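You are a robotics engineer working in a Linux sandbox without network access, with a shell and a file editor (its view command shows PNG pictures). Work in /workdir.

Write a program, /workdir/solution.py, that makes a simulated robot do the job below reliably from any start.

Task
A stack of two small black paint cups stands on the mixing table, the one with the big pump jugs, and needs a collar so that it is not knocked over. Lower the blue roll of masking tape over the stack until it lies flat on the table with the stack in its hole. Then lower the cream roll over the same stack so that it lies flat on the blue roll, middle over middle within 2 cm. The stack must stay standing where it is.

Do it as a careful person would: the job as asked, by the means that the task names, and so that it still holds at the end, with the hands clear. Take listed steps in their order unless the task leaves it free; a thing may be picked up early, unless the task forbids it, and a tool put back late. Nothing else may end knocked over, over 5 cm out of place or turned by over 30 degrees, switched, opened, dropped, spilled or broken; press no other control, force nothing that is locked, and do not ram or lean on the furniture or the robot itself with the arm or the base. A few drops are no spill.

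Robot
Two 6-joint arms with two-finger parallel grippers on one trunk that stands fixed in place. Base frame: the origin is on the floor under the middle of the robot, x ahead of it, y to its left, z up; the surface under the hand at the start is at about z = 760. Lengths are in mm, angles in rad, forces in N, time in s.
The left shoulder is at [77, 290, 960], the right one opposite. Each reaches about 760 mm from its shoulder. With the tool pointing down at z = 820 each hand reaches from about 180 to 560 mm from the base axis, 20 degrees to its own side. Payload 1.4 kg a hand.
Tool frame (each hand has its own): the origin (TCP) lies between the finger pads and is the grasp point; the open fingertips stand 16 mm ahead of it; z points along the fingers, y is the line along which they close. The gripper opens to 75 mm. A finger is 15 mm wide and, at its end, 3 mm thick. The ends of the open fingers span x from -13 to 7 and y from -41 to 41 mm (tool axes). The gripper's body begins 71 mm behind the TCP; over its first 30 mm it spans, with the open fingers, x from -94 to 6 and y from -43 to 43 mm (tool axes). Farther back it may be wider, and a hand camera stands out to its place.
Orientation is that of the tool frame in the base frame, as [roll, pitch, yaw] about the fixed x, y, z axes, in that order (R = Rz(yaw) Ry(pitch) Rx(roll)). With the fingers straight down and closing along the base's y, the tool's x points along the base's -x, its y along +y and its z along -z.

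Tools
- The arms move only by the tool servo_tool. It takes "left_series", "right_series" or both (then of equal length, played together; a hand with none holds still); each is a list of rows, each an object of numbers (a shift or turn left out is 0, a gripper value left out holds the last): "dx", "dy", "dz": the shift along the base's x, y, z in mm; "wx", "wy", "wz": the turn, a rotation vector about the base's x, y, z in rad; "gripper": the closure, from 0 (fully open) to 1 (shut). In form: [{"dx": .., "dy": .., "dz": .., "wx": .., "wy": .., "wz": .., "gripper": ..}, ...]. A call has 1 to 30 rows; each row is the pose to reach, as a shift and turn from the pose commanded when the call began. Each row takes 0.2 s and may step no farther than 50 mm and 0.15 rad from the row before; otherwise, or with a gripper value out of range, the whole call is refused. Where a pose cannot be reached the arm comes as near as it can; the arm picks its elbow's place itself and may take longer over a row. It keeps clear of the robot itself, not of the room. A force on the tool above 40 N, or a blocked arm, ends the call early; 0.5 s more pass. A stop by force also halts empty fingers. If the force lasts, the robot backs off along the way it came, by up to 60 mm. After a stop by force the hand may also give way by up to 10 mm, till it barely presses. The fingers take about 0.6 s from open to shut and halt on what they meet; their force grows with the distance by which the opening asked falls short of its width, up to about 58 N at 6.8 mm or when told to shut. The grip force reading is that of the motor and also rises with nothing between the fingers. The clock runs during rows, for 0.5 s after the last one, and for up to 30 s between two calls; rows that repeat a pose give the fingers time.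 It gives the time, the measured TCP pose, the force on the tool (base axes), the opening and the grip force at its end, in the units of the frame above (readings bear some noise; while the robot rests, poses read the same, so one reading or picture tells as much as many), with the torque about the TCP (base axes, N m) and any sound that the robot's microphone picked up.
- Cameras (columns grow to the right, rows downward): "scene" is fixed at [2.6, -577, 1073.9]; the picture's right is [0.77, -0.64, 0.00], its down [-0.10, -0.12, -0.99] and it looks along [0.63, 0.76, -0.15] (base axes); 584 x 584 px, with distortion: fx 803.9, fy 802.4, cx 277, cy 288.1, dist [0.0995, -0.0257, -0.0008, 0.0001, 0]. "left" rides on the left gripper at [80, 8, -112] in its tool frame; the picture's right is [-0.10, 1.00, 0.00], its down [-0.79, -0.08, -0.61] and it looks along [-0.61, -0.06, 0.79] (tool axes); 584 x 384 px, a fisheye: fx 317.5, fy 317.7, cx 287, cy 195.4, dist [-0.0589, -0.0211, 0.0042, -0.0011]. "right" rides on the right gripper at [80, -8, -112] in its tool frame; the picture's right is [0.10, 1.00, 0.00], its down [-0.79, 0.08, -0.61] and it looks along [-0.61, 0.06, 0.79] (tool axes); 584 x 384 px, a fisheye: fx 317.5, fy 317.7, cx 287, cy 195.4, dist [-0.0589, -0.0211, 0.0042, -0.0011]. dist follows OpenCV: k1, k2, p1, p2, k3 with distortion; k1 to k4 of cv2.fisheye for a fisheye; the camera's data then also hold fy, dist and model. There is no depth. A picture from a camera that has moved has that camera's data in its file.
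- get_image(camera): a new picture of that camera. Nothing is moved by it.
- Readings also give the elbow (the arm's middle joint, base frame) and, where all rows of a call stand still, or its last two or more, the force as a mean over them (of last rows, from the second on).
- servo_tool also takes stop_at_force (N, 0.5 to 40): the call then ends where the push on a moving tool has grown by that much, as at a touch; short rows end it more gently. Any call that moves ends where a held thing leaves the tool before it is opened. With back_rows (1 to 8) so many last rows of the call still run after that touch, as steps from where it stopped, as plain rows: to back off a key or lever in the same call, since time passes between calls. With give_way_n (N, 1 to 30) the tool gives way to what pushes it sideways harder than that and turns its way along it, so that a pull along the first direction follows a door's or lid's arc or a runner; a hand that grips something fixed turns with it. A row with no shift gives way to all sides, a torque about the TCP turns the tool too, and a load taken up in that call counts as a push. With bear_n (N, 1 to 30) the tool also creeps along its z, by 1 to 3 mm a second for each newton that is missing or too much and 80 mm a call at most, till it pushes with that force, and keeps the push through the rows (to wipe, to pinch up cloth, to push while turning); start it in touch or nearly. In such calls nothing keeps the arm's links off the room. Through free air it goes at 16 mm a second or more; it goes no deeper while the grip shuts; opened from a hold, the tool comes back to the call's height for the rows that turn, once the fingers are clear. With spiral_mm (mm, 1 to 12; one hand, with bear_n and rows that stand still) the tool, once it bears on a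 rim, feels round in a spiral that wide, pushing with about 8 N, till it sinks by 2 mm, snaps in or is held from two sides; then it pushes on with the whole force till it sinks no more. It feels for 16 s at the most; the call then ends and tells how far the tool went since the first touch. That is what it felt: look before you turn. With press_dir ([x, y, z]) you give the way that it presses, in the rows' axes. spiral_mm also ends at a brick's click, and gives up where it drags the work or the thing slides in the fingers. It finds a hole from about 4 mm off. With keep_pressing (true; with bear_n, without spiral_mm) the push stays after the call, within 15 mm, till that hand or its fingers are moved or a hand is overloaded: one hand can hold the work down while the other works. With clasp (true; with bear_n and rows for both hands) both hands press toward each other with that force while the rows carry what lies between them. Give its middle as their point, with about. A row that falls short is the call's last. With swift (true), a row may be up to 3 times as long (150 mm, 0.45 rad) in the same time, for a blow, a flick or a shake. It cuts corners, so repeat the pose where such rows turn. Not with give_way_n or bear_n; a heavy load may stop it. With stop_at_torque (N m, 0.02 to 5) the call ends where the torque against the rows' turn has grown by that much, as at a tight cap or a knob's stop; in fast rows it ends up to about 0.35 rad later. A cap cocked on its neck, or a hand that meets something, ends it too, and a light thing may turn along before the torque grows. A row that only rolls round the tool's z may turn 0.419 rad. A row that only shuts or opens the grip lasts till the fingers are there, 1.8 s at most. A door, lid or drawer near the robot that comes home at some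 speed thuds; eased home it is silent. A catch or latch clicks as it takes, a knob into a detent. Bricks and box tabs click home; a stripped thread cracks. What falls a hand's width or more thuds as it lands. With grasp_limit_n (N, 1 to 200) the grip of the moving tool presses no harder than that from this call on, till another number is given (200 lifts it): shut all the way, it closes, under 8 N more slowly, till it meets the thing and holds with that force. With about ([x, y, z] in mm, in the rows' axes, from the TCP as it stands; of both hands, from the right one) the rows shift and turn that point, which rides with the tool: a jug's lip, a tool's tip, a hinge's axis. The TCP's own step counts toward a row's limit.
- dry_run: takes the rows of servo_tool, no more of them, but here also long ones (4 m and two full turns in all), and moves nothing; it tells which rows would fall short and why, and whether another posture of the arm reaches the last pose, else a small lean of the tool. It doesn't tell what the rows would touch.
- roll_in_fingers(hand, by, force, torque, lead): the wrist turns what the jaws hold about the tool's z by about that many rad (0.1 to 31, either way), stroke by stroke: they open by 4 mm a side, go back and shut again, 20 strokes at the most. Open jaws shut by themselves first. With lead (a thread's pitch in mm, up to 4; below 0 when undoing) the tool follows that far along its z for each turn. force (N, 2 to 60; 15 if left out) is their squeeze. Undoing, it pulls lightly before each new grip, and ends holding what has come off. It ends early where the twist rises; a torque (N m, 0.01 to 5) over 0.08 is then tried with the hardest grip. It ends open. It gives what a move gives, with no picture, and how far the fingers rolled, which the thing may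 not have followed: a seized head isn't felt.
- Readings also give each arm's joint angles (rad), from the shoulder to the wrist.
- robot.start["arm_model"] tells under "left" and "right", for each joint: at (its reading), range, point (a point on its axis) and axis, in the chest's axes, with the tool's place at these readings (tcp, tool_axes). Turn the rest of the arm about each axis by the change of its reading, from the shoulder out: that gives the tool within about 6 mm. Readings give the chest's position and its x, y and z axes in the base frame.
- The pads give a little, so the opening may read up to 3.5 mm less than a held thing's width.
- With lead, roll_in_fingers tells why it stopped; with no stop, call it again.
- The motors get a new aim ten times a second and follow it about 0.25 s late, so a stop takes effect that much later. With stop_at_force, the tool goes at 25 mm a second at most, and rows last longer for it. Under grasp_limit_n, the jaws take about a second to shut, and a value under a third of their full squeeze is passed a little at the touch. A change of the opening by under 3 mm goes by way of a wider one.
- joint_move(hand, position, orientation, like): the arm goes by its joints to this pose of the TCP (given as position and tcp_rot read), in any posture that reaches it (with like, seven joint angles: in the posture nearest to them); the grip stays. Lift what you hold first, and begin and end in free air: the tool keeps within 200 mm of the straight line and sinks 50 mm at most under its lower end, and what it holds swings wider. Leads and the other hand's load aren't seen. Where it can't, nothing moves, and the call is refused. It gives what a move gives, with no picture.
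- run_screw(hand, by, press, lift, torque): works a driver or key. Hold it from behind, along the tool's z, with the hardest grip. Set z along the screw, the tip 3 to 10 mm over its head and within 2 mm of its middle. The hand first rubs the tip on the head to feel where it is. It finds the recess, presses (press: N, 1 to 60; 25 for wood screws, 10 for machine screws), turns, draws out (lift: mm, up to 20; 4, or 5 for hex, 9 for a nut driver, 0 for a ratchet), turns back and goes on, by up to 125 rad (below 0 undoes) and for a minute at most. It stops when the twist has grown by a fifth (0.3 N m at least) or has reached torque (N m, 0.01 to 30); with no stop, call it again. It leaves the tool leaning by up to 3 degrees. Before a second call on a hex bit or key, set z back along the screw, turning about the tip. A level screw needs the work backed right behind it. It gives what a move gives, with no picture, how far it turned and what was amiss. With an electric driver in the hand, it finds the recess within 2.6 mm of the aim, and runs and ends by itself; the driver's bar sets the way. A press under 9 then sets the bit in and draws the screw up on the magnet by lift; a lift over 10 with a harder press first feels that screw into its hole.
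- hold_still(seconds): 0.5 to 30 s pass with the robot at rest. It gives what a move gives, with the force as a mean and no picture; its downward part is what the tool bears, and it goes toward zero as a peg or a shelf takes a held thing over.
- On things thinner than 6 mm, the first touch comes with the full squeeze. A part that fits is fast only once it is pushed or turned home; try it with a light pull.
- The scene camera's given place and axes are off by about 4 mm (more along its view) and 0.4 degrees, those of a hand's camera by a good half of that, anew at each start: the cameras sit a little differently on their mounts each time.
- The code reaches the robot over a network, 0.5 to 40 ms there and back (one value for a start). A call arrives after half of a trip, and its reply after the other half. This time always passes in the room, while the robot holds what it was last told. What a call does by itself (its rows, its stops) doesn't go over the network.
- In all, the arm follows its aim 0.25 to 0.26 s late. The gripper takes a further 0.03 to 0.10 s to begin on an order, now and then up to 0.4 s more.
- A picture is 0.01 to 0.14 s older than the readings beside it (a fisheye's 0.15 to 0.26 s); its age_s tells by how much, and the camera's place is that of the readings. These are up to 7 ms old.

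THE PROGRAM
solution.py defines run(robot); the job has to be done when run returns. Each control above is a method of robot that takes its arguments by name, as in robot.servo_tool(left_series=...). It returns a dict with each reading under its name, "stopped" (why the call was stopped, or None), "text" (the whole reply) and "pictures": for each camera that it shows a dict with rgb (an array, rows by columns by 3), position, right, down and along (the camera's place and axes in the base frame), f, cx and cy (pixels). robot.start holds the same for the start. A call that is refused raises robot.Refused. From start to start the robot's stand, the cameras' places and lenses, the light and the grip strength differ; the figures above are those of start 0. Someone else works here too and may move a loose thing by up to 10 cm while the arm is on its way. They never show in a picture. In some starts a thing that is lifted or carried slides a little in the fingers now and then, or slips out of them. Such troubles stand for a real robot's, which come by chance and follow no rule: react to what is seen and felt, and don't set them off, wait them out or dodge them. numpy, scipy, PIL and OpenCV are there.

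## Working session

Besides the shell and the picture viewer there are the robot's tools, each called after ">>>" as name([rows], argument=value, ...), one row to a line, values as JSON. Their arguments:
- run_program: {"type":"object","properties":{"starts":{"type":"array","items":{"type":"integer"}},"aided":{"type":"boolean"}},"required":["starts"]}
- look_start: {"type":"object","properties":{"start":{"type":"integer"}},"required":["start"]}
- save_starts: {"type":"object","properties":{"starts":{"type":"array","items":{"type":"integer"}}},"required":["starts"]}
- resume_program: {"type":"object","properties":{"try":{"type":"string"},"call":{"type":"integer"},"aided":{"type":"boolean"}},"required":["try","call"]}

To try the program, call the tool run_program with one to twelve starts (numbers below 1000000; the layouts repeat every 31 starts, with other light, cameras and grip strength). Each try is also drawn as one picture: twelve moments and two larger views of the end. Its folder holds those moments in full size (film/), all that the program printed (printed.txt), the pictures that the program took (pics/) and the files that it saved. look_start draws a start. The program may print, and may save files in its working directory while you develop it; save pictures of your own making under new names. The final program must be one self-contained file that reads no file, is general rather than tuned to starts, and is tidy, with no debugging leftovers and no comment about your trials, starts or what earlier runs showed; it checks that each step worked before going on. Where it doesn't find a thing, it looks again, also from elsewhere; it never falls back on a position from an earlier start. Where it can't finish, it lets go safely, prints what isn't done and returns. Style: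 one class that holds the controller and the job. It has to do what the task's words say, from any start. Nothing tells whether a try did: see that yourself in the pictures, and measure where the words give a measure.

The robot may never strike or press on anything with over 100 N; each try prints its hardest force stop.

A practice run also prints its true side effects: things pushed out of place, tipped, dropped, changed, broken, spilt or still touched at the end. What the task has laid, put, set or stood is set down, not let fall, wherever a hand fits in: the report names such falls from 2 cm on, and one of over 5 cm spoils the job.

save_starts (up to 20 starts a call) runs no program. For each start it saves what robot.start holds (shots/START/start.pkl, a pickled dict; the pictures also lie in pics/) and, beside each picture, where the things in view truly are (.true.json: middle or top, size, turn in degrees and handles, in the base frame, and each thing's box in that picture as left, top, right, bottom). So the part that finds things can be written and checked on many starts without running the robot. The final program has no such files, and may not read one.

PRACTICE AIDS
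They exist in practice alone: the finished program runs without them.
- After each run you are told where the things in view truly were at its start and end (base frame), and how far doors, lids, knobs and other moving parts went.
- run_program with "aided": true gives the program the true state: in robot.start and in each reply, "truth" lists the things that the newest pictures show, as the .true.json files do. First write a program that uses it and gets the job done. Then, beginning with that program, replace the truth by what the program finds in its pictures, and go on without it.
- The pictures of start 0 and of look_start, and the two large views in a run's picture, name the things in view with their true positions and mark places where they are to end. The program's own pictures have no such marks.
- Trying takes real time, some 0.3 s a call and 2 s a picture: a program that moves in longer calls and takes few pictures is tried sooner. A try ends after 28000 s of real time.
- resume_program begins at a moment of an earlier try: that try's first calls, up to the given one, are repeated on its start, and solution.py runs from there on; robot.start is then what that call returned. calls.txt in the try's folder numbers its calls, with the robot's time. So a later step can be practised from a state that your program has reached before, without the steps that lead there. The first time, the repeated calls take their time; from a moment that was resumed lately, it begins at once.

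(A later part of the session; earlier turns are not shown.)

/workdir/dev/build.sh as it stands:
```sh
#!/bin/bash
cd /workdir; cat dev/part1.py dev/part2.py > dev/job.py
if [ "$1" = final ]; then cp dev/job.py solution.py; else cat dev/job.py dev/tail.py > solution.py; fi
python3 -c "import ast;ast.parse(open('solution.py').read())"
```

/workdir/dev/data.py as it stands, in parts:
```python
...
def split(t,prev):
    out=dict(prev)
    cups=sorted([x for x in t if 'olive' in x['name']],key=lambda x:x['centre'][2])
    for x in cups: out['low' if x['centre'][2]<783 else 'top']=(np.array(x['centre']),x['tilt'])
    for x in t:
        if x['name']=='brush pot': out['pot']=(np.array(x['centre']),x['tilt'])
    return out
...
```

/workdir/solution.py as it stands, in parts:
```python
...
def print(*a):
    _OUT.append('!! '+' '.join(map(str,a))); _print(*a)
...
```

```bash
cd /workdir && cat dev/part1.py
```

```text
"""Collar a stack of two paint cups with the blue, then the cream roll of masking tape.

Each roll is pinched by its wall with a hand that leans back, which adds reach and keeps the
thick part of the inner finger away from the cups. The outlines of the rolls and of the stack
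are fitted in the pictures, and one Kalman filter keeps their poses together with the errors of
the hands' readings. The roll goes down in short steps under the eye of the hand that holds it.

Lengths are in mm and angles in rad. A pose is a 4x4 matrix; a thing's frame lies in the middle
of its underside, with z along its axis.
"""
import itertools
from functools import partial
from types import SimpleNamespace

import cv2
import numpy as np
from numpy.linalg import inv, norm
from scipy.spatial.transform import Rotation

DEG = np.pi / 180
UP = np.array([0.0, 0.0, 1.0])
HANDS = ("left", "right")
OTHER_HAND = {"left": "right", "right": "left"}
ROLLS = ("blue", "cream")
THINGS = ROLLS + ("stack", "pot")
NAMES = {"blue": "the blue roll", "cream": "the cream roll", "stack": "the stack of cups"}

TABLE_Z = 760.0
ROLL_RADIUS, CORE_RADIUS, HOLE_RADIUS, ROLL_HEIGHT = 56.0, 41.0, 38.0, 25.0
FOOT_RADIUS, CUP_FLARE, CUP_HEIGHT = 19.2, 0.25, 25.0
LID_RADIUS, RIM_HEIGHT, SKIRT_RADIUS, SKIRT_HEIGHT = 27.6, 22.4, 26.0, 17.8
STACK_HEIGHT = 50.0
POT_RADIUS, POT_HEIGHT = 42.7, 110.0
# Radius and height of the room that each thing takes; the pot's includes its brushes.
BULK = {"blue": (56, 25), "cream": (56, 25), "stack": (29, 50), "pot": (65, 225)}
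# Where a roll or the pot, and where the stack, is looked for: ranges of x and y.
WORK_AREA = ((220.0, 740.0), (-380.0, 260.0))
STACK_AREA = ((250.0, 620.0), (-330.0, 260.0))

# What a fit may be off by: across the view (mm), along it (share of the distance), in tilt.
FIT_ERRORS = {"blue": (0.2, 0.004, 0.5 * DEG), "cream": (0.2, 0.004, 0.5 * DEG),
              "stack": (0.3, 0.015, 2.5 * DEG), "pot": (4.0, 0.05, 4 * DEG)}
# The share of a thing's visible outline that has to match where it is expected, and elsewhere.
LEAST_SUPPORT, NEW_SUPPORT = 0.56, 0.64

MOST_ATTEMPTS = 12
GRIP_OPENING = 46.0
GRIP_DEPTH = 15.0
# A roll is carried this high above the stack; the loaded hand hangs about SAG under its aim.
HEADROOM = 28.0
CARRY_Z = TABLE_Z + STACK_HEIGHT + HEADROOM
SAG = 10.0
# How far the stack may have been nudged unseen by the time that a roll gets to it.
STACK_DRIFT = {"blue": 12.0, "cream": 2.0}
# Places (x, y, z, heading, lean) for the left hand to look from; mirrored for the right one.
PARKING = (290, 330, 1000, -45 * DEG, 40 * DEG)
LOOKOUTS = ((330, 150, 1000, -25 * DEG, 25 * DEG), (420, 280, 1010, -45 * DEG, 25 * DEG),
            (270, 200, 1000, -70 * DEG, 15 * DEG), (360, 280, 1020, 5 * DEG, 25 * DEG))
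# Stops on the way to a grip: (ahead, aside, up) from it.
APPROACH = ((-70.0, 0.0, 100.0), (0.0, 0.0, 45.0))
# Offsets of a held roll from the stack's axis: (ahead, toward the fingers). From the first one
# the hand's camera sees the whole stack; the others make room for the finger in the hole.
VIEWING_OFFSET = np.array([-25.0, -88.0])
ENTRY_OFFSET = np.array([-0.5, 1.5])
SEAT_OFFSET = np.array([-1.5, 7.0])
# The cream roll goes as near to the blue one's middle as these limits allow.
CREAM_OFFSETS = ((-4.0, 2.5), (3.0, 6.0))
# Balls (x, y, z, radius) in the tool frame that stand for the fingers, gripper and camera.
HAND_BALLS = np.array(
    [(x, side * y, z, radius) for side in (1, -1) for x, y, z, radius in
     ((0, 25, 12, 8), (-8, 28, -8, 14), (0, 35, -50, 16), (-45, 35, -45, 16), (-88, 35, -60, 16))]
    + [(80, 0, -112, 28), (-44, 0, -130, 55), (-44, 0, -220, 65)], float)

# Colour cues: weights on the relative change of red, green and blue across an edge, scaled so
# that a clear edge gives about 1. Relative changes don't depend on brightness or colour cast.
YELLOWER = np.array([0.5, 0.5, -1.0])
DARKER = np.full(3, -1 / 3)
CREAMIER = np.array([-0.5, 1.5, -1.0])
BROWNER = np.array([1.0, -0.3, -1.0])
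TAPE_CUES = {"blue": [-YELLOWER / 0.25], "cream": [CREAMIER / 0.05]}
CORE_CUES = {"blue": [YELLOWER / 0.25], "cream": [BROWNER / 0.08]}
FLOOR_CUES = [-YELLOWER / 0.06]
POT_CUES = [np.array([-1.0, 0.6, 0.4]) / 0.07]
BLACK_CUES = [DARKER / 0.25]
SKIRT_CUES = [-DARKER / 0.2]
CUP_CUES = [DARKER / 0.12, YELLOWER / 0.25, -YELLOWER / 0.15]


# ---------------------------------------------------------------------------------- geometry

def unit(vector):
    return vector / norm(vector, axis=-1, keepdims=True)


def pose_of(position, rotation=np.eye(3)):
    pose = np.eye(4)
    pose[:3, :3], pose[:3, 3] = rotation, position
    return pose


def nudged(pose, change):
    """The pose after a shift and a turn (six numbers) in its own axes."""
    return pose @ pose_of(change[:3], Rotation.from_rotvec(change[3:]).as_matrix())


def shifted(pose, shift):
    return pose_of(pose[:3, 3] + shift, pose[:3, :3])


def difference(start, end):
    """Shift and rotation vector, in base axes, that lead from one pose to another."""
    turn = Rotation.from_matrix(end[:3, :3] @ start[:3, :3].T).as_rotvec()
    return np.r_[end[:3, 3] - start[:3, 3], turn]


def transform(pose, points):
    return points @ pose[:3, :3].T + pose[:3, 3]


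def slant(pose):
    """Angle between a thing's axis and the vertical."""
    return np.arccos(np.clip(pose[2, 2], -1, 1))


def apart(one, other):
    """Level distance between two poses."""
    return norm(one[:2, 3] - other[:2, 3])


def nearest_between(start, end, point):
    """The spot on a straight way that lies nearest to a point."""
    way = end - start
    return start + way * np.clip((point - start) @ way / max(way @ way, 1e-9), 0, 1)


def inside_thing(name, points):
    """Which points, given in the thing's frame, lie in its material."""
    radius, z = np.hypot(points[..., 0], points[..., 1]), points[..., 2]
    if name in ROLLS:
        return (z > 0) & (z < ROLL_HEIGHT) & (radius > HOLE_RADIUS) & (radius < ROLL_RADIUS)
    if name == "pot":
        return (z > 0) & (z < POT_HEIGHT) & (radius < POT_RADIUS)
    level = z % CUP_HEIGHT
    width = np.where(abs(level - RIM_HEIGHT) < 1.0, LID_RADIUS, FOOT_RADIUS + CUP_FLARE * level)
    lowest = CUP_HEIGHT if name == "top cup" else 0
    return (z > lowest) & (z < CUP_HEIGHT + RIM_HEIGHT) & (radius < width)


def inside_hand(points, opening, margin=2.0):
    """Which points, given in the tool frame, lie in the wedge-shaped fingers or the gripper."""
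    x, out, back = points[..., 0], abs(points[..., 1]) - opening / 2, 16 - points[..., 2]
    thickness = 3 + 0.1 * back + 0.003 * back ** 2
    width = 8 + 0.7 * back + 0.018 * np.maximum(back - 30, 0) ** 2
    finger = ((back > -margin) & (back < 80) & (out > -margin) & (out < thickness + margin)
              & (x < 7 + margin) & (x > -width - margin))
    body = (back > 72) & (back < 260) & (abs(points[..., 1]) < 62) & (x > -96) & (x < 12)
    return finger | body


def level_axes(heading, axis=UP):
    """Columns: ahead along the heading, to its left, and the given axis."""
    left = unit(np.cross(axis, [np.cos(heading), np.sin(heading), 0.0]))
    return np.column_stack([np.cross(left, axis), left, axis])


def tool_axes(heading, lean, axis=UP):
    """A tool that points down the axis, with its fingertips swung ahead by lean."""
    swing = Rotation.from_rotvec([0, -lean, 0]).as_matrix()
    return level_axes(heading, axis) @ swing @ np.diag([-1.0, 1.0, -1.0])


def grip_axes(grip):
    """Columns: ahead, from the roll's middle toward the fingers, and up."""
    return level_axes(grip.heading) * [1, grip.side, 1]


def grip_pose(roll, grip):
    """The tool pose that pinches a roll's wall on its left (side 1) or right (side -1)."""
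    height = ROLL_HEIGHT - GRIP_DEPTH + 16 * np.cos(grip.lean) + 7 * np.sin(grip.lean)
    offset = level_axes(grip.heading, roll[:3, 2]) @ [-4.4, grip.side * 46.5, height]
    return pose_of(roll[:3, 3] + offset, tool_axes(grip.heading, grip.lean, roll[:3, 2]))


def lookout_pose(hand, x, y, z, heading, lean):
    side = 1 if hand == "left" else -1
    return pose_of([x, side * y, z], tool_axes(side * heading, lean))


# ------------------------------------------------------------------------------------ vision

def project(picture, points):
    """Pixels of points given in the camera's frame."""
    x, y, z = points[..., 0], points[..., 1], points[..., 2]
    k = picture["dist"]
    if picture["model"] == "fisheye":
        off_axis = np.hypot(x, y) + 1e-9
        angle = np.arctan2(off_axis, z)
        scale = angle * np.polyval([k[3], k[2], k[1], k[0], 1], angle ** 2) / off_axis
        u, v = x * scale, y * scale
    else:
        x, y = x / np.maximum(z, 1), y / np.maximum(z, 1)
        square = x * x + y * y
        scale = np.polyval([k[4], k[1], k[0], 1], square)
        u = x * scale + 2 * k[2] * x * y + k[3] * (square + 2 * x * x)
        v = y * scale + 2 * k[3] * x * y + k[2] * (square + 2 * y * y)
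    return np.stack([picture["cx"] + picture["f"] * u, picture["cy"] + picture["fy"] * v], -1)


def in_frame(picture, points, pixels):
    height, width = picture["rgb"].shape[:2]
    ahead = points[..., 2] > 0.55 * norm(points, axis=-1)
    return ahead & (pixels > 3).all(-1) & (pixels < [width - 4, height - 4]).all(-1)


def colours_at(image, pixels):
    pixels = np.clip(pixels, -1, 4000).astype(np.float32)
    return cv2.remap(image, pixels[..., 0], pixels[..., 1], cv2.INTER_LINEAR,
                     borderMode=cv2.BORDER_REPLICATE)


def edges_of(name, eye):
    """The edges that a thing can show to an eye, all in the thing's frame.

    Each is (points, outward, along, free side, cues). The free side is 1 where the air lies
    outward of the edge, -1 where it lies inward, and 0 for a mere change of colour.
    """
    def radial(angles):
        return np.stack([np.cos(angles), np.sin(angles), 0 * angles], -1)

    def circle(radius, z):
        outward = radial(np.linspace(0, 2 * np.pi, int(1.7 * radius), endpoint=False))
        return radius * outward + z * UP, outward, np.cross(UP, outward)

    def near_arc(radius, z, half_angle):
        angles = np.linspace(-half_angle, half_angle, int(half_angle * radius / 1.8))
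        outward = radial(np.arctan2(eye[1], eye[0]) + angles)
        return radius * outward + z * UP, outward, np.cross(UP, outward)

    def flanks(radius, flare, low, high):
        z = np.tile(np.linspace(low, high, 5), 2)
        radii = radius + flare * (z - low)
        cosine = np.clip((radii + flare * (eye[2] - z)) / max(norm(eye[:2]), 1), -1, 1)
        outward = radial(np.arctan2(eye[1], eye[0]) + np.repeat([1, -1], 5) * np.arccos(cosine))
        return radii[:, None] * outward + z[:, None] * UP, outward, UP + flare * outward

    if name in ROLLS:
        outline = (circle(ROLL_RADIUS, ROLL_HEIGHT), circle(ROLL_RADIUS, 0),
                   flanks(ROLL_RADIUS, 0, 3, ROLL_HEIGHT - 3))
        return [edge + (1, TAPE_CUES[name]) for edge in outline] + [
            circle(CORE_RADIUS, ROLL_HEIGHT) + (0, CORE_CUES[name]),
            circle(HOLE_RADIUS, 0) + (-1, FLOOR_CUES)]
    if name == "pot":
        outline = [circle(POT_RADIUS, z) for z in (0, POT_HEIGHT)]
        outline += [flanks(POT_RADIUS, 0, z, z + 16) for z in range(6, 90, 20)]
        return [edge + (1, POT_CUES) for edge in outline]
    edges = [near_arc(FOOT_RADIUS, CUP_HEIGHT, 75 * DEG) + (0, BLACK_CUES),
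             near_arc(SKIRT_RADIUS, CUP_HEIGHT + SKIRT_HEIGHT, 40 * DEG) + (0, SKIRT_CUES)]
    for foot in (0, CUP_HEIGHT) if name == "stack" else (CUP_HEIGHT,):
        rim = circle(LID_RADIUS, foot + RIM_HEIGHT)
        wall = flanks(FOOT_RADIUS + 4 * CUP_FLARE, CUP_FLARE, foot + 4, foot + 16)
        edges += [rim + (1, CUP_CUES), wall + (1, CUP_CUES)]
    return edges


def visible_edges(view, name, pose, others):
    """Edge points of a thing that nothing known hides, and their share of its whole outline.

    The poses are in the camera's frame.
    """
    eye = inv(pose)[:3, 3]
    near, far = np.r_[0.5:8:0.8, 8:110:3.0][:, None], np.r_[110:400:10.0][:, None]
    others = {other: inv(place) @ pose for other, place in others.items()
              if norm(nearest_between(np.zeros(3), pose[:3, 3], place[:3, 3]) - place[:3, 3]) < 170}
    found, whole = [], 0
    for points, outward, along, free, cues in edges_of(name, eye):
        probes = (points + (free * outward if free else 0.5 * (UP + outward)))[:, None]
        sight = unit(eye - probes)
        keep = ~inside_thing(name, probes + sight * near).any(1)
        if free:
            keep[keep] = ~inside_thing(name, probes[keep] - sight[keep] * near).any(1)
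        whole += keep.sum()
        for other, relative in others.items():
            rays = probes[keep] + sight[keep] * (np.r_[near, far] if other == "pot" else near)
            keep[keep] = ~inside_thing(other, transform(relative, rays)).any(1)
        points, outward, along = points[keep], outward[keep], along[keep]
        seen = transform(pose, points)
        keep = in_frame(view.picture, seen, project(view.picture, seen))
        if view.opening is not None:
            depths = np.arange(70.0, 170.0, 2.0)
            rays = transform(view.mount, unit(seen)[:, None] * depths[:, None])
            before = depths < norm(seen, axis=1)[:, None]
            keep &= ~(inside_hand(rays, view.opening) & before).any(1)
        if keep.any():
            found.append((points[keep], outward[keep], along[keep], np.array(cues)))
    return found, sum(len(edge[0]) for edge in found) / max(whole, 1)


def match_edge(view, pose, edge, span):
    """Look across an edge, up to span pixels, for its cue: pixels, normals and weights."""
    points, outward, along, cues = edge
    pixels = project(view.picture, transform(pose, points))
    tangent = project(view.picture, transform(pose, points + along)) - pixels
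    away = project(view.picture, transform(pose, points + outward)) - pixels
    normals = unit(tangent[:, ::-1] * [-1, 1])
    normals *= np.where((normals * away).sum(1) < 0, -1, 1)[:, None]
    offsets = np.arange(-np.ceil(span) - 1.5, np.ceil(span) + 1.6, 0.5)
    lines = pixels[:, None] + normals[:, None] * offsets[None, :, None]
    colours = colours_at(view.sharp, lines)
    change = (colours[:, :-4] - colours[:, 4:]) / colours_at(view.smooth, lines[:, 2:-2])
    strength = (change @ cues.T).max(-1)
    before, middle, after = strength[:, :-2], strength[:, 1:-1], strength[:, 2:]
    offsets = offsets[3:-3]
    peaks = np.where((middle >= before) & (middle > after), np.minimum(middle, 2), 0)
    best = np.arange(len(points)), (peaks * np.exp(-0.5 * (offsets / span) ** 2)).argmax(1)
    curvature = np.minimum(before[best] - 2 * middle[best] + after[best], -1e-6)
    offset = offsets[best[1]] + 0.25 * np.clip((before[best] - after[best]) / curvature, -1, 1)
    return pixels + normals * offset[:, None], normals, np.clip(peaks[best] - 0.3, 0, 1)


def fit_thing(view, name, guess, others, doubt):
    """Fit a thing's outline to a picture, from a guess of its pose in the camera's frame.

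    doubt is the spread allowed to the guess: three shifts and two tilts. The result holds the
    pose, its covariance, the share of the outline in view and the share of that which matches.
    """
    per_mm = view.picture["f"] / norm(guess[:3, 3])
    change = np.zeros(5)

    def pose_at(values):
        return nudged(guess, np.r_[values, 0])

    def misses(values):
        pixels = project(view.picture, transform(pose_at(values), points))
        return ((pixels - targets) * normals).sum(1)

    first = np.clip(1.5 * doubt[0], 3, 9)
    for turn, reach in enumerate(np.geomspace(first, 1.2, 6)):
        if turn in (0, 3):
            edges, share = visible_edges(view, name, pose_at(change), others)
            if share < 0.15:
                return None
            points = np.concatenate([edge[0] for edge in edges])
        span = max(2.0, reach * per_mm)
        matches = [match_edge(view, pose_at(change), edge, span) for edge in edges]
        targets, normals, weights = map(np.concatenate, zip(*matches))
        for _ in range(3):
            miss = misses(change)
            slopes = np.stack([(misses(change + step) - miss) / 1e-4
                               for step in 1e-4 * np.eye(5)], 1)
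            trust = weights / (1 + (miss / (0.35 * span)) ** 2) / (0.5 * span) ** 2
            information = slopes.T @ (slopes * trust[:, None]) + np.diag(doubt ** -2.0)
            change -= np.linalg.solve(information, slopes.T @ (trust * miss) + change / doubt ** 2)
    support = np.mean((weights > 0.25) & (abs(misses(change)) < max(0.9, 0.7 * per_mm)))
    return SimpleNamespace(pose=pose_at(change), covariance=inv(information), share=share,
                           support=support)


def best_fit(fits, least_share):
    """The fit with the most support among those that show enough of the thing, or None."""
    good = [fit for fit in fits if fit and fit.support > LEAST_SUPPORT and fit.share > least_share]
    return max(good, key=lambda fit: fit.support, default=None)


def contrast_pairs(name):
    """Pairs of spots (radius, angle from the side facing the eye, height) and their cue."""
    near, far = np.linspace(-60, 60, 5) * DEG, np.linspace(90, 270, 7) * DEG
    if name in ROLLS:
        tape, core = TAPE_CUES[name][0], CORE_CUES[name][0]
        return ([((49, a, 25), (65, a, 27), tape) for a in far]
                + [((56, a, 10), (63, a, -4), tape) for a in near]
                + [((38, a, 19), (49, a, 25), core / 2) for a in far[1:-1]]
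                + [((38, a, 19), (49, a + np.pi, 25), core / 2) for a in far[1:-1]])
    if name == "pot":
        return ([((41, a, z), (52, np.copysign(np.pi / 2, a), z), POT_CUES[0] / 2)
                 for a in near[[0, 4]] for z in (20, 45, 70, 95)]
                + [((40, a, 10), (48, a, -5), POT_CUES[0] / 2) for a in near]
                + [((34, a, 108), (50, a, 116), POT_CUES[0] / 2) for a in far[1:-1]])
    dark = DARKER / 0.4
    if name == "top cup":
        return ([((20, a, 28), (24, a, 22), dark) for a in near]
                + [((21, a, 32), (28, a, 47), dark) for a in near[1:-1]])
    return ([((21, a, 47), (38, a, 51), dark) for a in far]
            + [((21, a, z), (38, np.copysign(np.pi / 2, a), z), dark)
               for a in near[[0, 1, 3, 4]] for z in (8, 31)]
            + [((20, a, 7), (40, a, -2), dark) for a in near])


def likely_places(view, camera, name, area, heights, count):
    """The poses in an area at which the colours best suit an upright thing, best first."""
    grid = np.stack(np.meshgrid(np.arange(*area[0], 5.0), np.arange(*area[1], 5.0), [0.0]), -1)
    places = grid.reshape(-1, 3)
    toward = unit((camera[:3, 3] - places) * [1, 1, 0] + 1e-6)
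    aside = np.cross(UP, toward)
    pairs = contrast_pairs(name)
    radius, angle, z = np.array([pair[:2] for pair in pairs], float).reshape(-1, 3).T
    spots = (places[:, None] + z[:, None] * UP + toward[:, None] * (radius * np.cos(angle))[:, None]
             + aside[:, None] * (radius * np.sin(angle))[:, None])
    cues = np.array([pair[2] for pair in pairs])
    scores = []
    for height in heights:
        seen = transform(inv(camera), spots + height * UP)
        pixels = project(view.picture, seen)
        shades = np.log(colours_at(view.sharp, pixels))
        shown = in_frame(view.picture, seen, pixels)
        votes = np.clip(((shades[:, 0::2] - shades[:, 1::2]) * cues).sum(-1), -1, 1)
        scores.append((votes * (shown[:, 0::2] & shown[:, 1::2])).mean(1))
    score, level = np.max(scores, 0), np.argmax(scores, 0)
    best = []
    while len(best) < count and score.max() > 0.3:
        index = score.argmax()
        best.append(pose_of(places[index] + heights[level[index]] * UP))
        score[norm(places - places[index], axis=1) < 14] = 0
    return best


def make_view(picture, tool=None, opening=None):
    """A picture made ready for fitting; tool is the read pose of the hand that took it."""
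    axes = np.array([picture["right"], picture["down"], picture["along"]]).T
    camera = pose_of(picture["position"], Rotation.from_matrix(axes).as_matrix())
    anchor = camera if tool is None else tool
    image = picture["rgb"].astype(np.float32) + 8
    return SimpleNamespace(picture=picture, anchor=anchor, mount=inv(anchor) @ camera,
                           opening=opening, sharp=cv2.GaussianBlur(image, (0, 0), 0.7),
                           smooth=cv2.GaussianBlur(image, (0, 0), 4.0))
```

```bash
cd /workdir && sed -n 1,330p dev/part2.py
```

```text
# --------------------------------------------------------------------------------------- job

class CollarJob:
    """Finds the things, keeps track of them, and lays the two rolls round the stack."""

    def __init__(self, robot):
        self.robot = robot
        self.reading = robot.start
        self.arms = robot.start["arm_model"]
        self.aim = {hand: self.read_pose(hand) for hand in HANDS}
        self.parked = dict.fromkeys(HANDS, False)
        self.holder = {}
        self.sag = SAG
        # The filter holds a correction for each camera's carrier and a pose for each thing;
        # a held roll's pose is kept in the frame of its hand.
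        names = HANDS + ("scene",) + THINGS
        self.slots = {name: slice(6 * index, 6 * index + 6) for index, name in enumerate(names)}
        self.covariance = np.zeros((6 * len(names), 6 * len(names)))
        self.poses = {}
        self.reset("scene", np.eye(4), [4, 4, 6], 0.4 * DEG)
        for hand in HANDS:
            self.reset(hand, np.eye(4), [6, 6, 6], 3 * DEG)

    # ------------------------------------------------------------------------------- tracking

    def reset(self, name, pose, shift, turn):
        slot = self.slots[name]
        self.poses[name] = pose
        self.covariance[slot, :] = self.covariance[:, slot] = 0
        self.loosen(name, shift, turn)

    def loosen(self, name, shift, turn):
        slot = self.slots[name]
        self.covariance[slot, slot] += np.diag(np.r_[np.ones(3) * shift, np.ones(3) * turn] ** 2)

    def note_move(self, hand, went):
        """Play and give in the joints change a hand's error as it moves."""
        way, swing = norm(went[:3]), norm(went[3:])
        self.loosen(hand, min(0.4 + 0.03 * way + 3 * swing, 7),
                    min(0.1 + 0.006 * way + 3 * swing, 3) * DEG)

    def note_grasp(self, roll, hand):
        self.reset(roll, inv(self.tool(hand)) @ self.place(roll), 3, 3 * DEG)
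        self.holder[roll] = hand

    def note_release(self, roll):
        """A roll that is let go stays about where it was; a lost one has to be found anew."""
        self.reset(roll, self.place(roll), 4, 3 * DEG)
        self.loosen("stack", [4, 4, 0], 0)
        if not self.holding(self.holder.pop(roll)):
            del self.poses[roll]

    def read_pose(self, hand):
        rotation = Rotation.from_euler("xyz", self.reading[f"{hand}_tcp_rot"]).as_matrix()
        return pose_of(self.reading[f"{hand}_position"], rotation)

    def opening(self, hand):
        return self.reading[f"{hand}_grip_width"]

    def tool(self, hand):
        """Where the hand truly is."""
        return self.read_pose(hand) @ self.poses[hand]

    def place(self, name, poses=None):
        """Where a thing truly is."""
        poses = poses or self.poses
        hand = self.holder.get(name)
        return self.read_pose(hand) @ poses[hand] @ poses[name] if hand else poses[name]

    def camera(self, view, poses=None):
        return view.anchor @ (poses or self.poses)[view.name] @ view.mount

    def known(self, but=()):
        return [name for name in THINGS if name in self.poses and name not in but]

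    def round_stack(self, roll):
        """Whether a roll has been let go with the stack's axis in its hole."""
        return (roll in self.poses and "stack" in self.poses and roll not in self.holder
                and apart(self.place(roll), self.place("stack")) < 25)

    def shape(self, name):
        """Inside a roll only the top cup shows, and it may sit off the lower one."""
        return "top cup" if name == "stack" and any(map(self.round_stack, ROLLS)) else name

    def changed_poses(self, change):
        return {name: nudged(pose, change[self.slots[name]]) if change[self.slots[name]].any()
                else pose for name, pose in self.poses.items()}

    def mismatch(self, view, name, seen, change):
        """How the expected pose of a thing differs from a seen one, and the slopes of that."""
        def gap(values):
            poses = self.changed_poses(values)
            relative = inv(self.camera(view, poses) @ seen) @ self.place(name, poses)
            return np.r_[relative[:3, 3], -relative[1, 2], relative[0, 2]]

        now, slopes = gap(change), np.zeros((5, len(change)))
        for part in {view.name, name, self.holder.get(name, name)}:
            for index in range(len(change))[self.slots[part]]:
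                slopes[:, index] = (gap(change + 1e-4 * np.eye(len(change))[index]) - now) / 1e-4
        return now, slopes

    def fuse(self, view, name, fit):
        """Take a fit into the filter, unless it lies too far from what was expected."""
        ray = fit.pose[:3, :3].T @ fit.pose[:3, 3]
        across, along, tilt = FIT_ERRORS[name]
        along += min(0.25 * norm(ray) / (view.picture["f"] * BULK[name][0] * fit.share ** 4), 0.1)
        noise = fit.covariance + np.diag([(across + 0.001 * norm(ray)) ** 2] * 3 + [tilt ** 2] * 2)
        noise[:3, :3] += np.outer(ray, ray) * along ** 2
        change = np.zeros(len(self.covariance))
        for _ in range(3):
            gap, slopes = self.mismatch(view, name, fit.pose, change)
            surprise = slopes @ change - gap
            weight = inv(slopes @ self.covariance @ slopes.T + noise)
            gain = self.covariance @ slopes.T @ weight
            change = gain @ surprise
        if surprise @ weight @ surprise > 30:
            return False
        self.poses = self.changed_poses(change)
        self.covariance -= gain @ slopes @ self.covariance
        self.covariance = (self.covariance + self.covariance.T) / 2
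        return True

    def adopt(self, view, name, fit):
        """Start a thing's track afresh from a fit, if that is a convincing one."""
        pose = self.camera(view) @ fit.pose
        crowded = any(apart(pose, self.place(other)) < 70
                      for other in self.known(but=[name, *self.holder]))
        if (fit.support < NEW_SUPPORT or fit.share < (0.5 if name in ROLLS else 0.7)
                or crowded and self.shape(name) in ("stack", "pot")):
            return False
        before = dict(self.poses), self.covariance.copy()
        if name in self.holder:
            self.reset(name, inv(self.tool(self.holder[name])) @ pose, 10, 10 * DEG)
        elif name in ROLLS and slant(pose) > 9 * DEG:
            self.reset(name, pose, [60, 60, 15], 10 * DEG)
        else:
            z, spread, tilt = (TABLE_Z + 12, 12, 1.5) if name in ROLLS else (TABLE_Z, 1, 0.2)
            self.reset(name, pose_of([*pose[:2, 3], z]), [60, 60, spread], tilt * DEG)
        if self.fuse(view, name, fit):
            return True
        self.poses, self.covariance = before
        return False

    # -------------------------------------------------------------------------------- looking

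    def take_view(self, camera):
        picture = self.robot.get_image(camera=camera)["pictures"][camera]
        view = (make_view(picture) if camera == "scene"
                else make_view(picture, self.read_pose(camera), self.opening(camera)))
        view.name = camera
        return view

    def fits(self, view, name, guesses, doubt):
        """Fit a thing from each of several guesses of its true pose."""
        to_camera = inv(self.camera(view))
        others = {other: to_camera @ self.place(other) for other in self.known(but=[name])}
        return [fit_thing(view, self.shape(name), to_camera @ guess, others, np.array(doubt))
                for guess in guesses]

    def follow(self, view, name):
        """Fit a known thing where it is expected; a part of it will do if that matches well."""
        place = self.place(name)
        expected = inv(self.camera(view)) @ place
        slopes = self.mismatch(view, name, expected, np.zeros(len(self.covariance)))[1]
        spread = np.sqrt(np.diag(slopes @ self.covariance @ slopes.T))
        doubt = 2 * spread + [1.5, 1.5, 1.5, 1 * DEG, 1 * DEG]
        doubt[:2] = reach = doubt[:2].max()
        fits = self.fits(view, name, [place], doubt)
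        fit = best_fit(fits, 0.24 if name in ROLLS else 0.45)
        if reach < 8 or name in ROLLS and fit and fit.support > 0.78:
            return fit
        area = place[:2, 3:] + 1.5 * reach * np.array([-1, 1])
        heights = place[2, 3] + doubt[2] * np.array([-1, 0, 1])
        guesses = likely_places(view, self.camera(view), self.shape(name), area, heights, 3)
        return best_fit(fits + self.fits(view, name, guesses, doubt), 0.5)

    def search(self, view, name):
        """Fit a thing wherever the picture suggests it; a collared stack stays in its collar."""
        area = STACK_AREA if name == "stack" else WORK_AREA
        heights = TABLE_Z + np.array([-12, 10, 32] if name in ROLLS else [-15, 0, 15])
        if self.shape(name) == "top cup":
            collar = self.place(next(filter(self.round_stack, ROLLS)))
            area, heights = collar[:2, 3:] + [-15, 16], [TABLE_Z]
        guesses = likely_places(view, self.camera(view), self.shape(name), area, heights, 5)
        return best_fit(self.fits(view, name, guesses, [12, 12, 8, 4 * DEG, 4 * DEG]), 0.5)

    def search_hand(self, view, roll):
        """Fit a held roll that may have slid or swung between the fingers."""
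        tool = self.tool(self.holder[roll])
        guesses = [nudged(tool, np.r_[0, 0, slide + 12, 0, swing * DEG, 0])
                   @ pose_of([0, 0, -12]) @ self.poses[roll]
                   for slide in (0, 7) for swing in range(-36, 37, 9)]
        return best_fit(self.fits(view, roll, guesses, [5, 5, 5, 5 * DEG, 5 * DEG]), 0.4)

    def look(self, camera, wanted=()):
        """Take a picture and return the things seen in it.

        A wanted thing, or the roll in the camera's own hand, is also searched for where it is
        not clearly at its expected place.
        """
        view, seen = self.take_view(camera), set()
        for name in self.known():
            self.loosen(name, *((0.5, 0.5 * DEG) if name in self.holder else (0.2, 0.02 * DEG)))
        # Clear outlines of things that are not in doubt come first: they pin down the camera.
        for name in sorted(THINGS, key=lambda name: (self.shape(name) in ("top cup", "pot"),
                                                     name in wanted, name not in self.holder)):
            own = self.holder.get(name) == camera
            sought = own or name in wanted and name not in self.holder
            fit = self.follow(view, name) if name in self.poses else None
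            if fit and (fit.support > 0.75 or not sought) and self.fuse(view, name, fit):
                seen.add(name)
            elif sought:
                found = self.search_hand(view, name) if own else self.search(view, name)
                if not fit or found and found.support > fit.support + 0.05:
                    fit = found
                if fit and (name in self.poses and self.fuse(view, name, fit)
                            or self.adopt(view, name, fit)):
                    seen.add(name)
        return seen

    def look_round(self, needed):
        """Look from one place after another till the things are seen; returns the missing ones."""
        missing = set(needed)
        for lookout, hand in itertools.product(LOOKOUTS, HANDS):
            if missing:
                self.travel(hand, lookout_pose(hand, *lookout))
                missing -= self.look(hand, missing)
                self.park([hand])
        return missing

    def survey(self, needed):
        """Park the hands and look with all cameras, then from elsewhere; returns the missing."""
        self.park(HANDS)
        missing = {*needed, "pot"}
        for camera in ("scene",) + HANDS:
            missing -= self.look(camera, {*needed, *missing})
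        return self.look_round(missing - {"pot"})

    # --------------------------------------------------------------------------------- moving

    def servo(self, moves, opening=None, pace=22.0):
        """Shift and turn the aims of the hands smoothly; False where that was cut short."""
        count = max(max(norm(move[:3]) / pace, norm(move[3:]) / 0.06) for move in moves.values())
        count = int(np.clip(np.ceil(count), 2, 28))
        shares = np.r_[(1 - np.cos(np.pi * np.arange(1, count + 1) / count)) / 2, 1]
        extra = {} if opening is None else {"gripper": 1 - opening / 75}
        keys = ("dx", "dy", "dz", "wx", "wy", "wz")
        series = {f"{hand}_series": [dict(zip(keys, map(float, share * move)), **extra)
                                     for share in shares] for hand, move in moves.items()}
        before = {hand: self.read_pose(hand) for hand in HANDS}
        try:
            self.reading = self.robot.servo_tool(**series)
        except self.robot.Refused:
            return False
        done = not self.reading["stopped"] and "out of reach" not in self.reading["text"]
        for hand, move in moves.items():
            turn = Rotation.from_rotvec(move[3:]).as_matrix()
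            aim = pose_of(self.aim[hand][:3, 3] + move[:3], turn @ self.aim[hand][:3, :3])
            self.aim[hand] = aim if done else self.read_pose(hand)
            self.parked[hand] = False
            self.note_move(hand, difference(before[hand], self.read_pose(hand)))
        return done

    def travel(self, hand, target, opening=None, pace=22.0):
        """Aim the hand at a true pose; friction leaves it a few mm off."""
        move = difference(self.aim[hand], target @ inv(self.poses[hand]))
        return self.servo({hand: move}, opening, pace)

    def step(self, hand, gap, down):
        """Go down by so much and close most of the rest of a gap; friction forbids all of it."""
        move = gap * [0.7, 0.7, 0, 0.5, 0.5, 0.5]
        move[2] = -down
        return self.servo({hand: move}, pace=4.0)

    def set_opening(self, hand, opening):
        rows = [{"gripper": 1 - opening / 75}] * 4
        self.reading = self.robot.servo_tool(**{f"{hand}_series": rows})

    def rise(self, hand, height):
        """Go straight up till the TCP is at that height."""
        start = self.tool(hand)
        for _ in range(5):
            gap = difference(self.tool(hand), shifted(start, (height - start[2, 3]) * UP))
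            if gap[2] < 4:
                return True
            if not self.servo({hand: gap * [0.7, 0.7, 1, 0, 0, 0]}, pace=10.0):
                break
        return False

    def park(self, hands):
        """Take empty hands to their own sides, from where they overlook the table."""
        moves = {}
        for hand in hands:
            if not self.parked[hand]:
                self.rise(hand, TABLE_Z + 130)
                moves[hand] = difference(self.aim[hand], lookout_pose(hand, *PARKING))
        if moves:
            self.parked.update(dict.fromkeys(moves, self.servo(moves, GRIP_OPENING)))

    # ------------------------------------------------------------------------------- planning

    def bearing(self, hand, pose):
        """The direction from the arm's first joint to a pose."""
        x, y = pose[:2, 3] - self.arms[hand]["point"][0][:2]
        return np.arctan2(y, x)

    def reach_left(self, hand, tool):
        """How much farther the arm could stretch with the hand at a true pose."""
        base, shoulder, _, elbow, wrist = np.array(self.arms[hand]["point"][:5])
        tool = shifted(tool @ inv(self.poses[hand]), -np.array(self.reading["chest position"]))
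        centre = transform(tool, np.array([-44.0, 0.0, -166.5]))
        outward = unit(centre[:2] - base[:2])
        span = np.array([norm(centre[:2] - base[:2]) - norm(shoulder[:2] - base[:2]),
                         centre[2] - shoulder[2]])
        span -= 74 * unit(np.array([tool[:2, 2] @ outward, tool[2, 2]]))
        return norm(elbow - shoulder) + norm(wrist - elbow) - norm(span)

    def clearance(self, hand, tool, but):
        """The least gap from a hand at a true pose to the table, its things or the other hand."""
        centres, radii = transform(tool, HAND_BALLS[:, :3]), HAND_BALLS[:, 3]
        idle = transform(self.tool(OTHER_HAND[hand]), HAND_BALLS[:, :3])
        gaps = [(centres[:, 2] - radii - TABLE_Z)[HAND_BALLS[:, 2] < 0],
                (norm(centres[:, None] - idle, axis=2) - radii).min(1) - radii - 50]
        for name in self.known(but):
            place, (radius, height) = self.place(name)[:3, 3], BULK[name]
            beside = norm(centres[:, :2] - place[:2], axis=1) - radius
            gaps.append(np.maximum(beside, centres[:, 2] - place[2] - height) - radii)
        return np.concatenate(gaps).min()
```

```bash
cd /workdir && sed -n 330,610p dev/part2.py
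```

```text
        return np.concatenate(gaps).min()

    def rate(self, hand, side, lean, pose, swing, but, shifts):
        """A way to hold a roll at a pose, with its cost in reach, room and comfort.

        The hand also has to get to the shifts, given as (ahead, toward the fingers, up).
        """
        grip = SimpleNamespace(hand=hand, side=side, lean=lean,
                               heading=self.bearing(hand, pose) + swing)
        tool = grip_pose(pose, grip)
        tools = [tool] + [shifted(tool, grip_axes(grip) @ shift) for shift in shifts]
        reach = min(self.reach_left(hand, tool) for tool in tools)
        room = min(self.clearance(hand, tool, but) for tool in tools)
        cost = (max(40 - reach, 0) ** 2 / 200 + max(22 - room, 0) ** 2 / 30
                + (swing / (25 * DEG)) ** 2 + ((lean - 31 * DEG) / (6 * DEG)) ** 2)
        grip.cost = cost if reach > 4 and room > 2 else np.inf
        return grip

    def plan_placing(self, roll, grip):
        """The best heading for laying a roll, held this way, round the stack."""
        seat, options = self.seat(roll), []
        height = CARRY_Z - seat[2, 3]
        for swing in range(-40, 41, 10):
            option = self.rate(grip.hand, grip.side, grip.lean, seat, swing * DEG,
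                               ROLLS + ("stack",), [(0, 0, height), (*VIEWING_OFFSET, height)])
            viewing = self.beside_seat(roll, option, VIEWING_OFFSET)[:2]
            option.cost += norm(viewing - self.place(roll)[:2, 3]) / 35
            if "pot" in self.poses:
                option.cost += max(125 - norm(viewing - self.place("pot")[:2, 3]), 0) ** 2 / 30
            options.append(option)
        return min(options, key=lambda option: option.cost)

    def plan_grip(self, roll):
        """The best hand, side, heading and lean for taking a roll to the stack, or None."""
        options = []
        for hand, side, lean in itertools.product(HANDS, (1, -1), np.arange(25, 53, 3) * DEG):
            grip = min((self.rate(hand, side, lean, self.place(roll), swing * DEG, [roll], APPROACH)
                        for swing in range(-60, 61, 10)), key=lambda option: option.cost)
            if np.isfinite(grip.cost):
                grip.cost += self.plan_placing(roll, grip).cost / 2
                options.append(grip)
        return min((grip for grip in options if np.isfinite(grip.cost)),
                   key=lambda grip: grip.cost, default=None)

    def seat(self, roll):
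        """The pose in which a roll lies at its height, centred on the stack."""
        return pose_of(self.place("stack")[:3, 3] + ROLLS.index(roll) * ROLL_HEIGHT * UP)

    def beside_seat(self, roll, grip, offset):
        return self.seat(roll)[:3, 3] + grip_axes(grip)[:, :2] @ offset

    def way_down(self, roll, grip):
        """Where to aim a roll: it starts down centred, then shifts to make room for the finger."""
        final = SEAT_OFFSET
        if roll == "cream":
            to_blue = (self.place("blue") - self.seat(roll))[:3, 3] @ grip_axes(grip)
            final = np.clip(to_blue[:2], *CREAM_OFFSETS)
        entered = TABLE_Z + STACK_HEIGHT - self.place(roll)[2, 3]
        share = np.interp(entered, (5, 25) if roll == "blue" else (0, 12), (0, 1))
        return self.beside_seat(roll, grip, ENTRY_OFFSET + share * (final - ENTRY_OFFSET))

    def carrying_pose(self, roll, grip, position):
        """The true tool pose that holds the roll level at a position."""
        held = self.poses[roll]
        axes = tool_axes(grip.heading, grip.lean)
        axes = Rotation.align_vectors([UP], [axes @ held[:3, 2]])[0].as_matrix() @ axes
        return pose_of(position - axes @ held[:3, 3], axes)

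    # ------------------------------------------------------------------------------- handling

    def holding(self, hand):
        return 10 < self.opening(hand) < 28

    def pick(self, roll, grip):
        """Take a roll by its wall; False if it has gone from its place or was missed."""
        hand, planned = grip.hand, self.place(roll)

        def still_there():
            return roll in self.look(hand, [roll]) and apart(self.place(roll), planned) < 25

        for shift in APPROACH:
            target = shifted(grip_pose(self.place(roll), grip), grip_axes(grip) @ shift)
            if not self.travel(hand, target, GRIP_OPENING) or not still_there():
                return False
        for _ in range(12):
            gap = difference(self.tool(hand), grip_pose(self.place(roll), grip))
            lined_up = norm(gap[:2]) < 4
            if lined_up and -gap[2] < 2:
                break
            down = np.clip(-gap[2] - (0 if lined_up else GRIP_DEPTH + 8), 0, 18)
            if not self.step(hand, gap, down) or not still_there():
                return False
        else:
            return False
        self.set_opening(hand, 0)
        if not self.holding(hand):
            self.set_opening(hand, GRIP_OPENING)
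            return False
        self.note_grasp(roll, hand)
        self.sag = SAG
        return True

    def in_hand(self, roll):
        """Check by feel and sight that the roll is still held."""
        hand = self.holder[roll]
        return self.holding(hand) and roll in self.look(hand)

    def shortfall(self, roll):
        """How far the roll's lowest edge is under the carrying height."""
        pose = self.place(roll)
        return CARRY_Z - pose[2, 3] + ROLL_RADIUS * np.sin(slant(pose))

    def lift(self, roll):
        """Raise the held roll till it clears the stack."""
        hand = self.holder[roll]
        self.rise(hand, self.tool(hand)[2, 3] + self.shortfall(roll))
        return self.holding(hand) and self.shortfall(roll) < HEADROOM / 2

    def carry(self, roll, grip, position):
        """Take the held roll to a position at carrying height, round the pot if need be."""
        way = [position[:2]]
        if "pot" in self.poses:
            pot, room = self.place("pot")[:2, 3], ROLL_RADIUS + BULK["pot"][0]
            nearest = nearest_between(self.place(roll)[:2, 3], position[:2], pot)
            if norm(nearest - pot) < min(room, norm(position[:2] - pot)) - 10:
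                way.insert(0, pot + (room + 10) * unit(nearest - pot))
        for spot in way:
            if self.shortfall(roll) > HEADROOM / 2:
                self.sag += min(self.shortfall(roll) / 2, 10)
                if not self.lift(roll):
                    return False
            pose = self.carrying_pose(roll, grip, np.r_[spot, CARRY_Z + self.sag])
            if not self.travel(grip.hand, pose, pace=15.0) or not self.holding(grip.hand):
                return False
        return True

    def lower(self, roll, grip, goal, watch):
        """Lower the held roll in steps till it bears on something; True if it is at its goal."""
        hand, stalls, sinking, surplus = grip.hand, 0, False, 0.0
        for _ in range(25):
            gap = difference(self.tool(hand), self.carrying_pose(roll, grip, goal()))
            height = -gap[2]
            if height < 3:
                gap *= 0
            ahead, aside, _ = abs(gap[:3] @ grip_axes(grip))
            near_lids = TABLE_Z + 40 < self.place(roll)[2, 3] < TABLE_Z + STACK_HEIGHT + 13
            lined_up = ahead < 4 and aside < 3.5 or not near_lids
            down = np.clip(height + 2, 3, 9) if lined_up else 0
            before = self.read_pose(hand)[2, 3]
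            if not self.step(hand, gap, down) or not self.holding(hand):
                return False
            sunk = before - self.read_pose(hand)[2, 3]
            surplus = max(down - sunk, 0) + (surplus if height < 3 else 0)
            stalls = stalls + 1 if lined_up and sunk < 0.3 * down else 0
            if stalls and (sinking or height < 5 or stalls > 2):
                self.servo({hand: np.r_[surplus * UP, 0, 0, 0]})
                return height - sunk < 7
            sinking = lined_up and sunk > 0.6 * down
            if watch and not self.in_hand(roll):
                return False
        return False

    def line_up(self, roll, grip):
        """Bring the held roll over the stack, seeing the stack first from beside it, then under it.

        Returns the grip with the heading that the hand has there, or None.
        """
        landmarks = {"stack", "blue"} - {roll}
        onlookers = (OTHER_HAND[grip.hand], "scene")

        def sighted(cameras):
            seen = set().union(*(self.look(camera, ["stack"]) for camera in cameras))
            return bool(seen & landmarks) and apart(self.place("stack"), planned) < 20

        for turn in range(4):
            grip, planned = self.plan_placing(roll, grip), self.place("stack")
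            if not (np.isfinite(grip.cost)
                    and self.carry(roll, grip, self.beside_seat(roll, grip, VIEWING_OFFSET))):
                return None
            self.loosen("stack", np.array([1, 1, 0]) * STACK_DRIFT[roll], 0)
            if not sighted([grip.hand]):
                sighted(onlookers)
                continue
            if not (self.carry(roll, grip, self.beside_seat(roll, grip, ENTRY_OFFSET))
                    and self.in_hand(roll)):
                return None
            if sighted(onlookers) or turn > 1 and apart(self.place("stack"), planned) < 8:
                return grip
        return None

    def lay_over_stack(self, roll, grip):
        """Take the held roll to the stack and lower it to its seat; True if it bears there."""
        for _ in range(3):
            if not self.lift(roll) or not self.in_hand(roll):
                return False
            grip = self.line_up(roll, grip)
            if not grip:
                return False
            if self.lower(roll, grip, partial(self.way_down, roll, grip), watch=True):
                return True
        return False

    def put_back(self, roll, grip, position):
        """Set a roll that can't be laid down where it was taken from, or else where it is."""
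        if not (self.lift(roll) and self.carry(roll, grip, position)):
            position = np.r_[self.place(roll)[:2, 3], TABLE_Z]
        if self.holding(grip.hand):
            self.lower(roll, grip, lambda: position, watch=False)

    def let_go(self, roll):
        """Ease the fingers off a roll, or give up a lost one, and draw them straight up."""
        hand = self.holder[roll]
        self.note_release(roll)
        if self.holding(hand):
            narrow = self.opening(hand) + 5
            self.set_opening(hand, narrow if self.round_stack(roll) else GRIP_OPENING)
        self.rise(hand, self.tool(hand)[2, 3] + 25)
        self.rise(hand, TABLE_Z + 120)
        self.look(hand, [roll, "stack"])

    # -------------------------------------------------------------------------------- the job

    def seated(self, roll):
        """Whether a roll was last seen lying flat at its height with the stack in its hole."""
        if not self.round_stack(roll) or not self.round_stack("blue"):
            return False
        pose = self.place(roll)
        return (slant(pose) < 5 * DEG and abs(pose[2, 3] - self.seat(roll)[2, 3]) < 9
                and apart(pose, self.place("blue")) < 19)

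    def uncovered_rolls(self):
        return ("cream",) if all(map(self.round_stack, ROLLS)) else ROLLS

    def rolls_to_lay(self):
        return [roll for roll in self.uncovered_rolls() if not self.seated(roll)]

    def attempt(self, roll):
        """Try once to lay a roll round the stack; returns what to report if it isn't there then."""
        grip = self.plan_grip(roll)
        if not grip:
            self.look_round([roll])
            return f"no hand can take {NAMES[roll]} from where it lies"
        if not self.pick(roll, grip):
            return f"{NAMES[roll]} could not be gripped"
        taken_from = self.place(roll)[:3, 3]
        if not self.lay_over_stack(roll, grip) and self.holding(grip.hand):
            self.put_back(roll, grip, taken_from)
        self.let_go(roll)
        return f"{NAMES[roll]} would not go into place"

    def work(self):
        """Lay the rolls in their order; returns what kept the job from being finished, or None."""
        trouble = None
        for attempts in itertools.count():
            missing = self.survey({"stack", *self.uncovered_rolls()})
            if missing:
                return "can't find " + " or ".join(NAMES[name] for name in sorted(missing))
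            if not self.rolls_to_lay():
                return None
            if attempts == MOST_ATTEMPTS:
                return trouble
            trouble = self.attempt(self.rolls_to_lay()[0])

    def run(self):
        trouble = self.work()
        self.park(HANDS)
        if trouble:
            undone = " and ".join(f"laying {NAMES[roll]}" for roll in self.rolls_to_lay())
            print(f"Not done: {undone or 'the final check'} ({trouble}).")
        else:
            print("Done: both rolls lie flat round the stack.")


def run(robot):
    CollarJob(robot).run()
```

```bash
cd /workdir && cp dev/part1.py dev/part1_v4.py && cp dev/part2.py dev/part2_v4.py && dev/build.sh final && python3 - <<'EOF'
import ast,re,collections
src=open('solution.py').read()
tree=ast.parse(src)
names=collections.Counter(re.findall(r'[A-Za-z_][A-Za-z_0-9]*',src))
defs=[]
for n in ast.walk(tree):
    if isinstance(n,(ast.FunctionDef,ast.ClassDef)): defs.append(n.name)
    if isinstance(n,ast.Name) and isinstance(n.ctx,ast.Store): defs.append(n.id)
    if isinstance(n,ast.alias): defs.append((n.asname or n.name).split('.')[0])
    if isinstance(n,ast.arg): defs.append(n.arg)
print('once only:',[d for d in set(defs) if names[d]<2])
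# unused locals per function
for f in ast.walk(tree):
    if isinstance(f,ast.FunctionDef):
        st={n.id for n in ast.walk(f) if isinstance(n,ast.Name) and isinstance(n.ctx,ast.Store)}|{a.arg for a in f.args.args}
        ld={n.id for n in ast.walk(f) if isinstance(n,ast.Name) and isinstance(n.ctx,ast.Load)}
        u=st-ld-{'_','self'}
        if u: print(f.name,u)
print(max(map(len,src.splitlines())),len(src.splitlines()))
print([w for w in ('truth','open(','pickle','imwrite','save') if w in src])
EOF
```

```text
once only: ['__init__']
100 1028
[]
```

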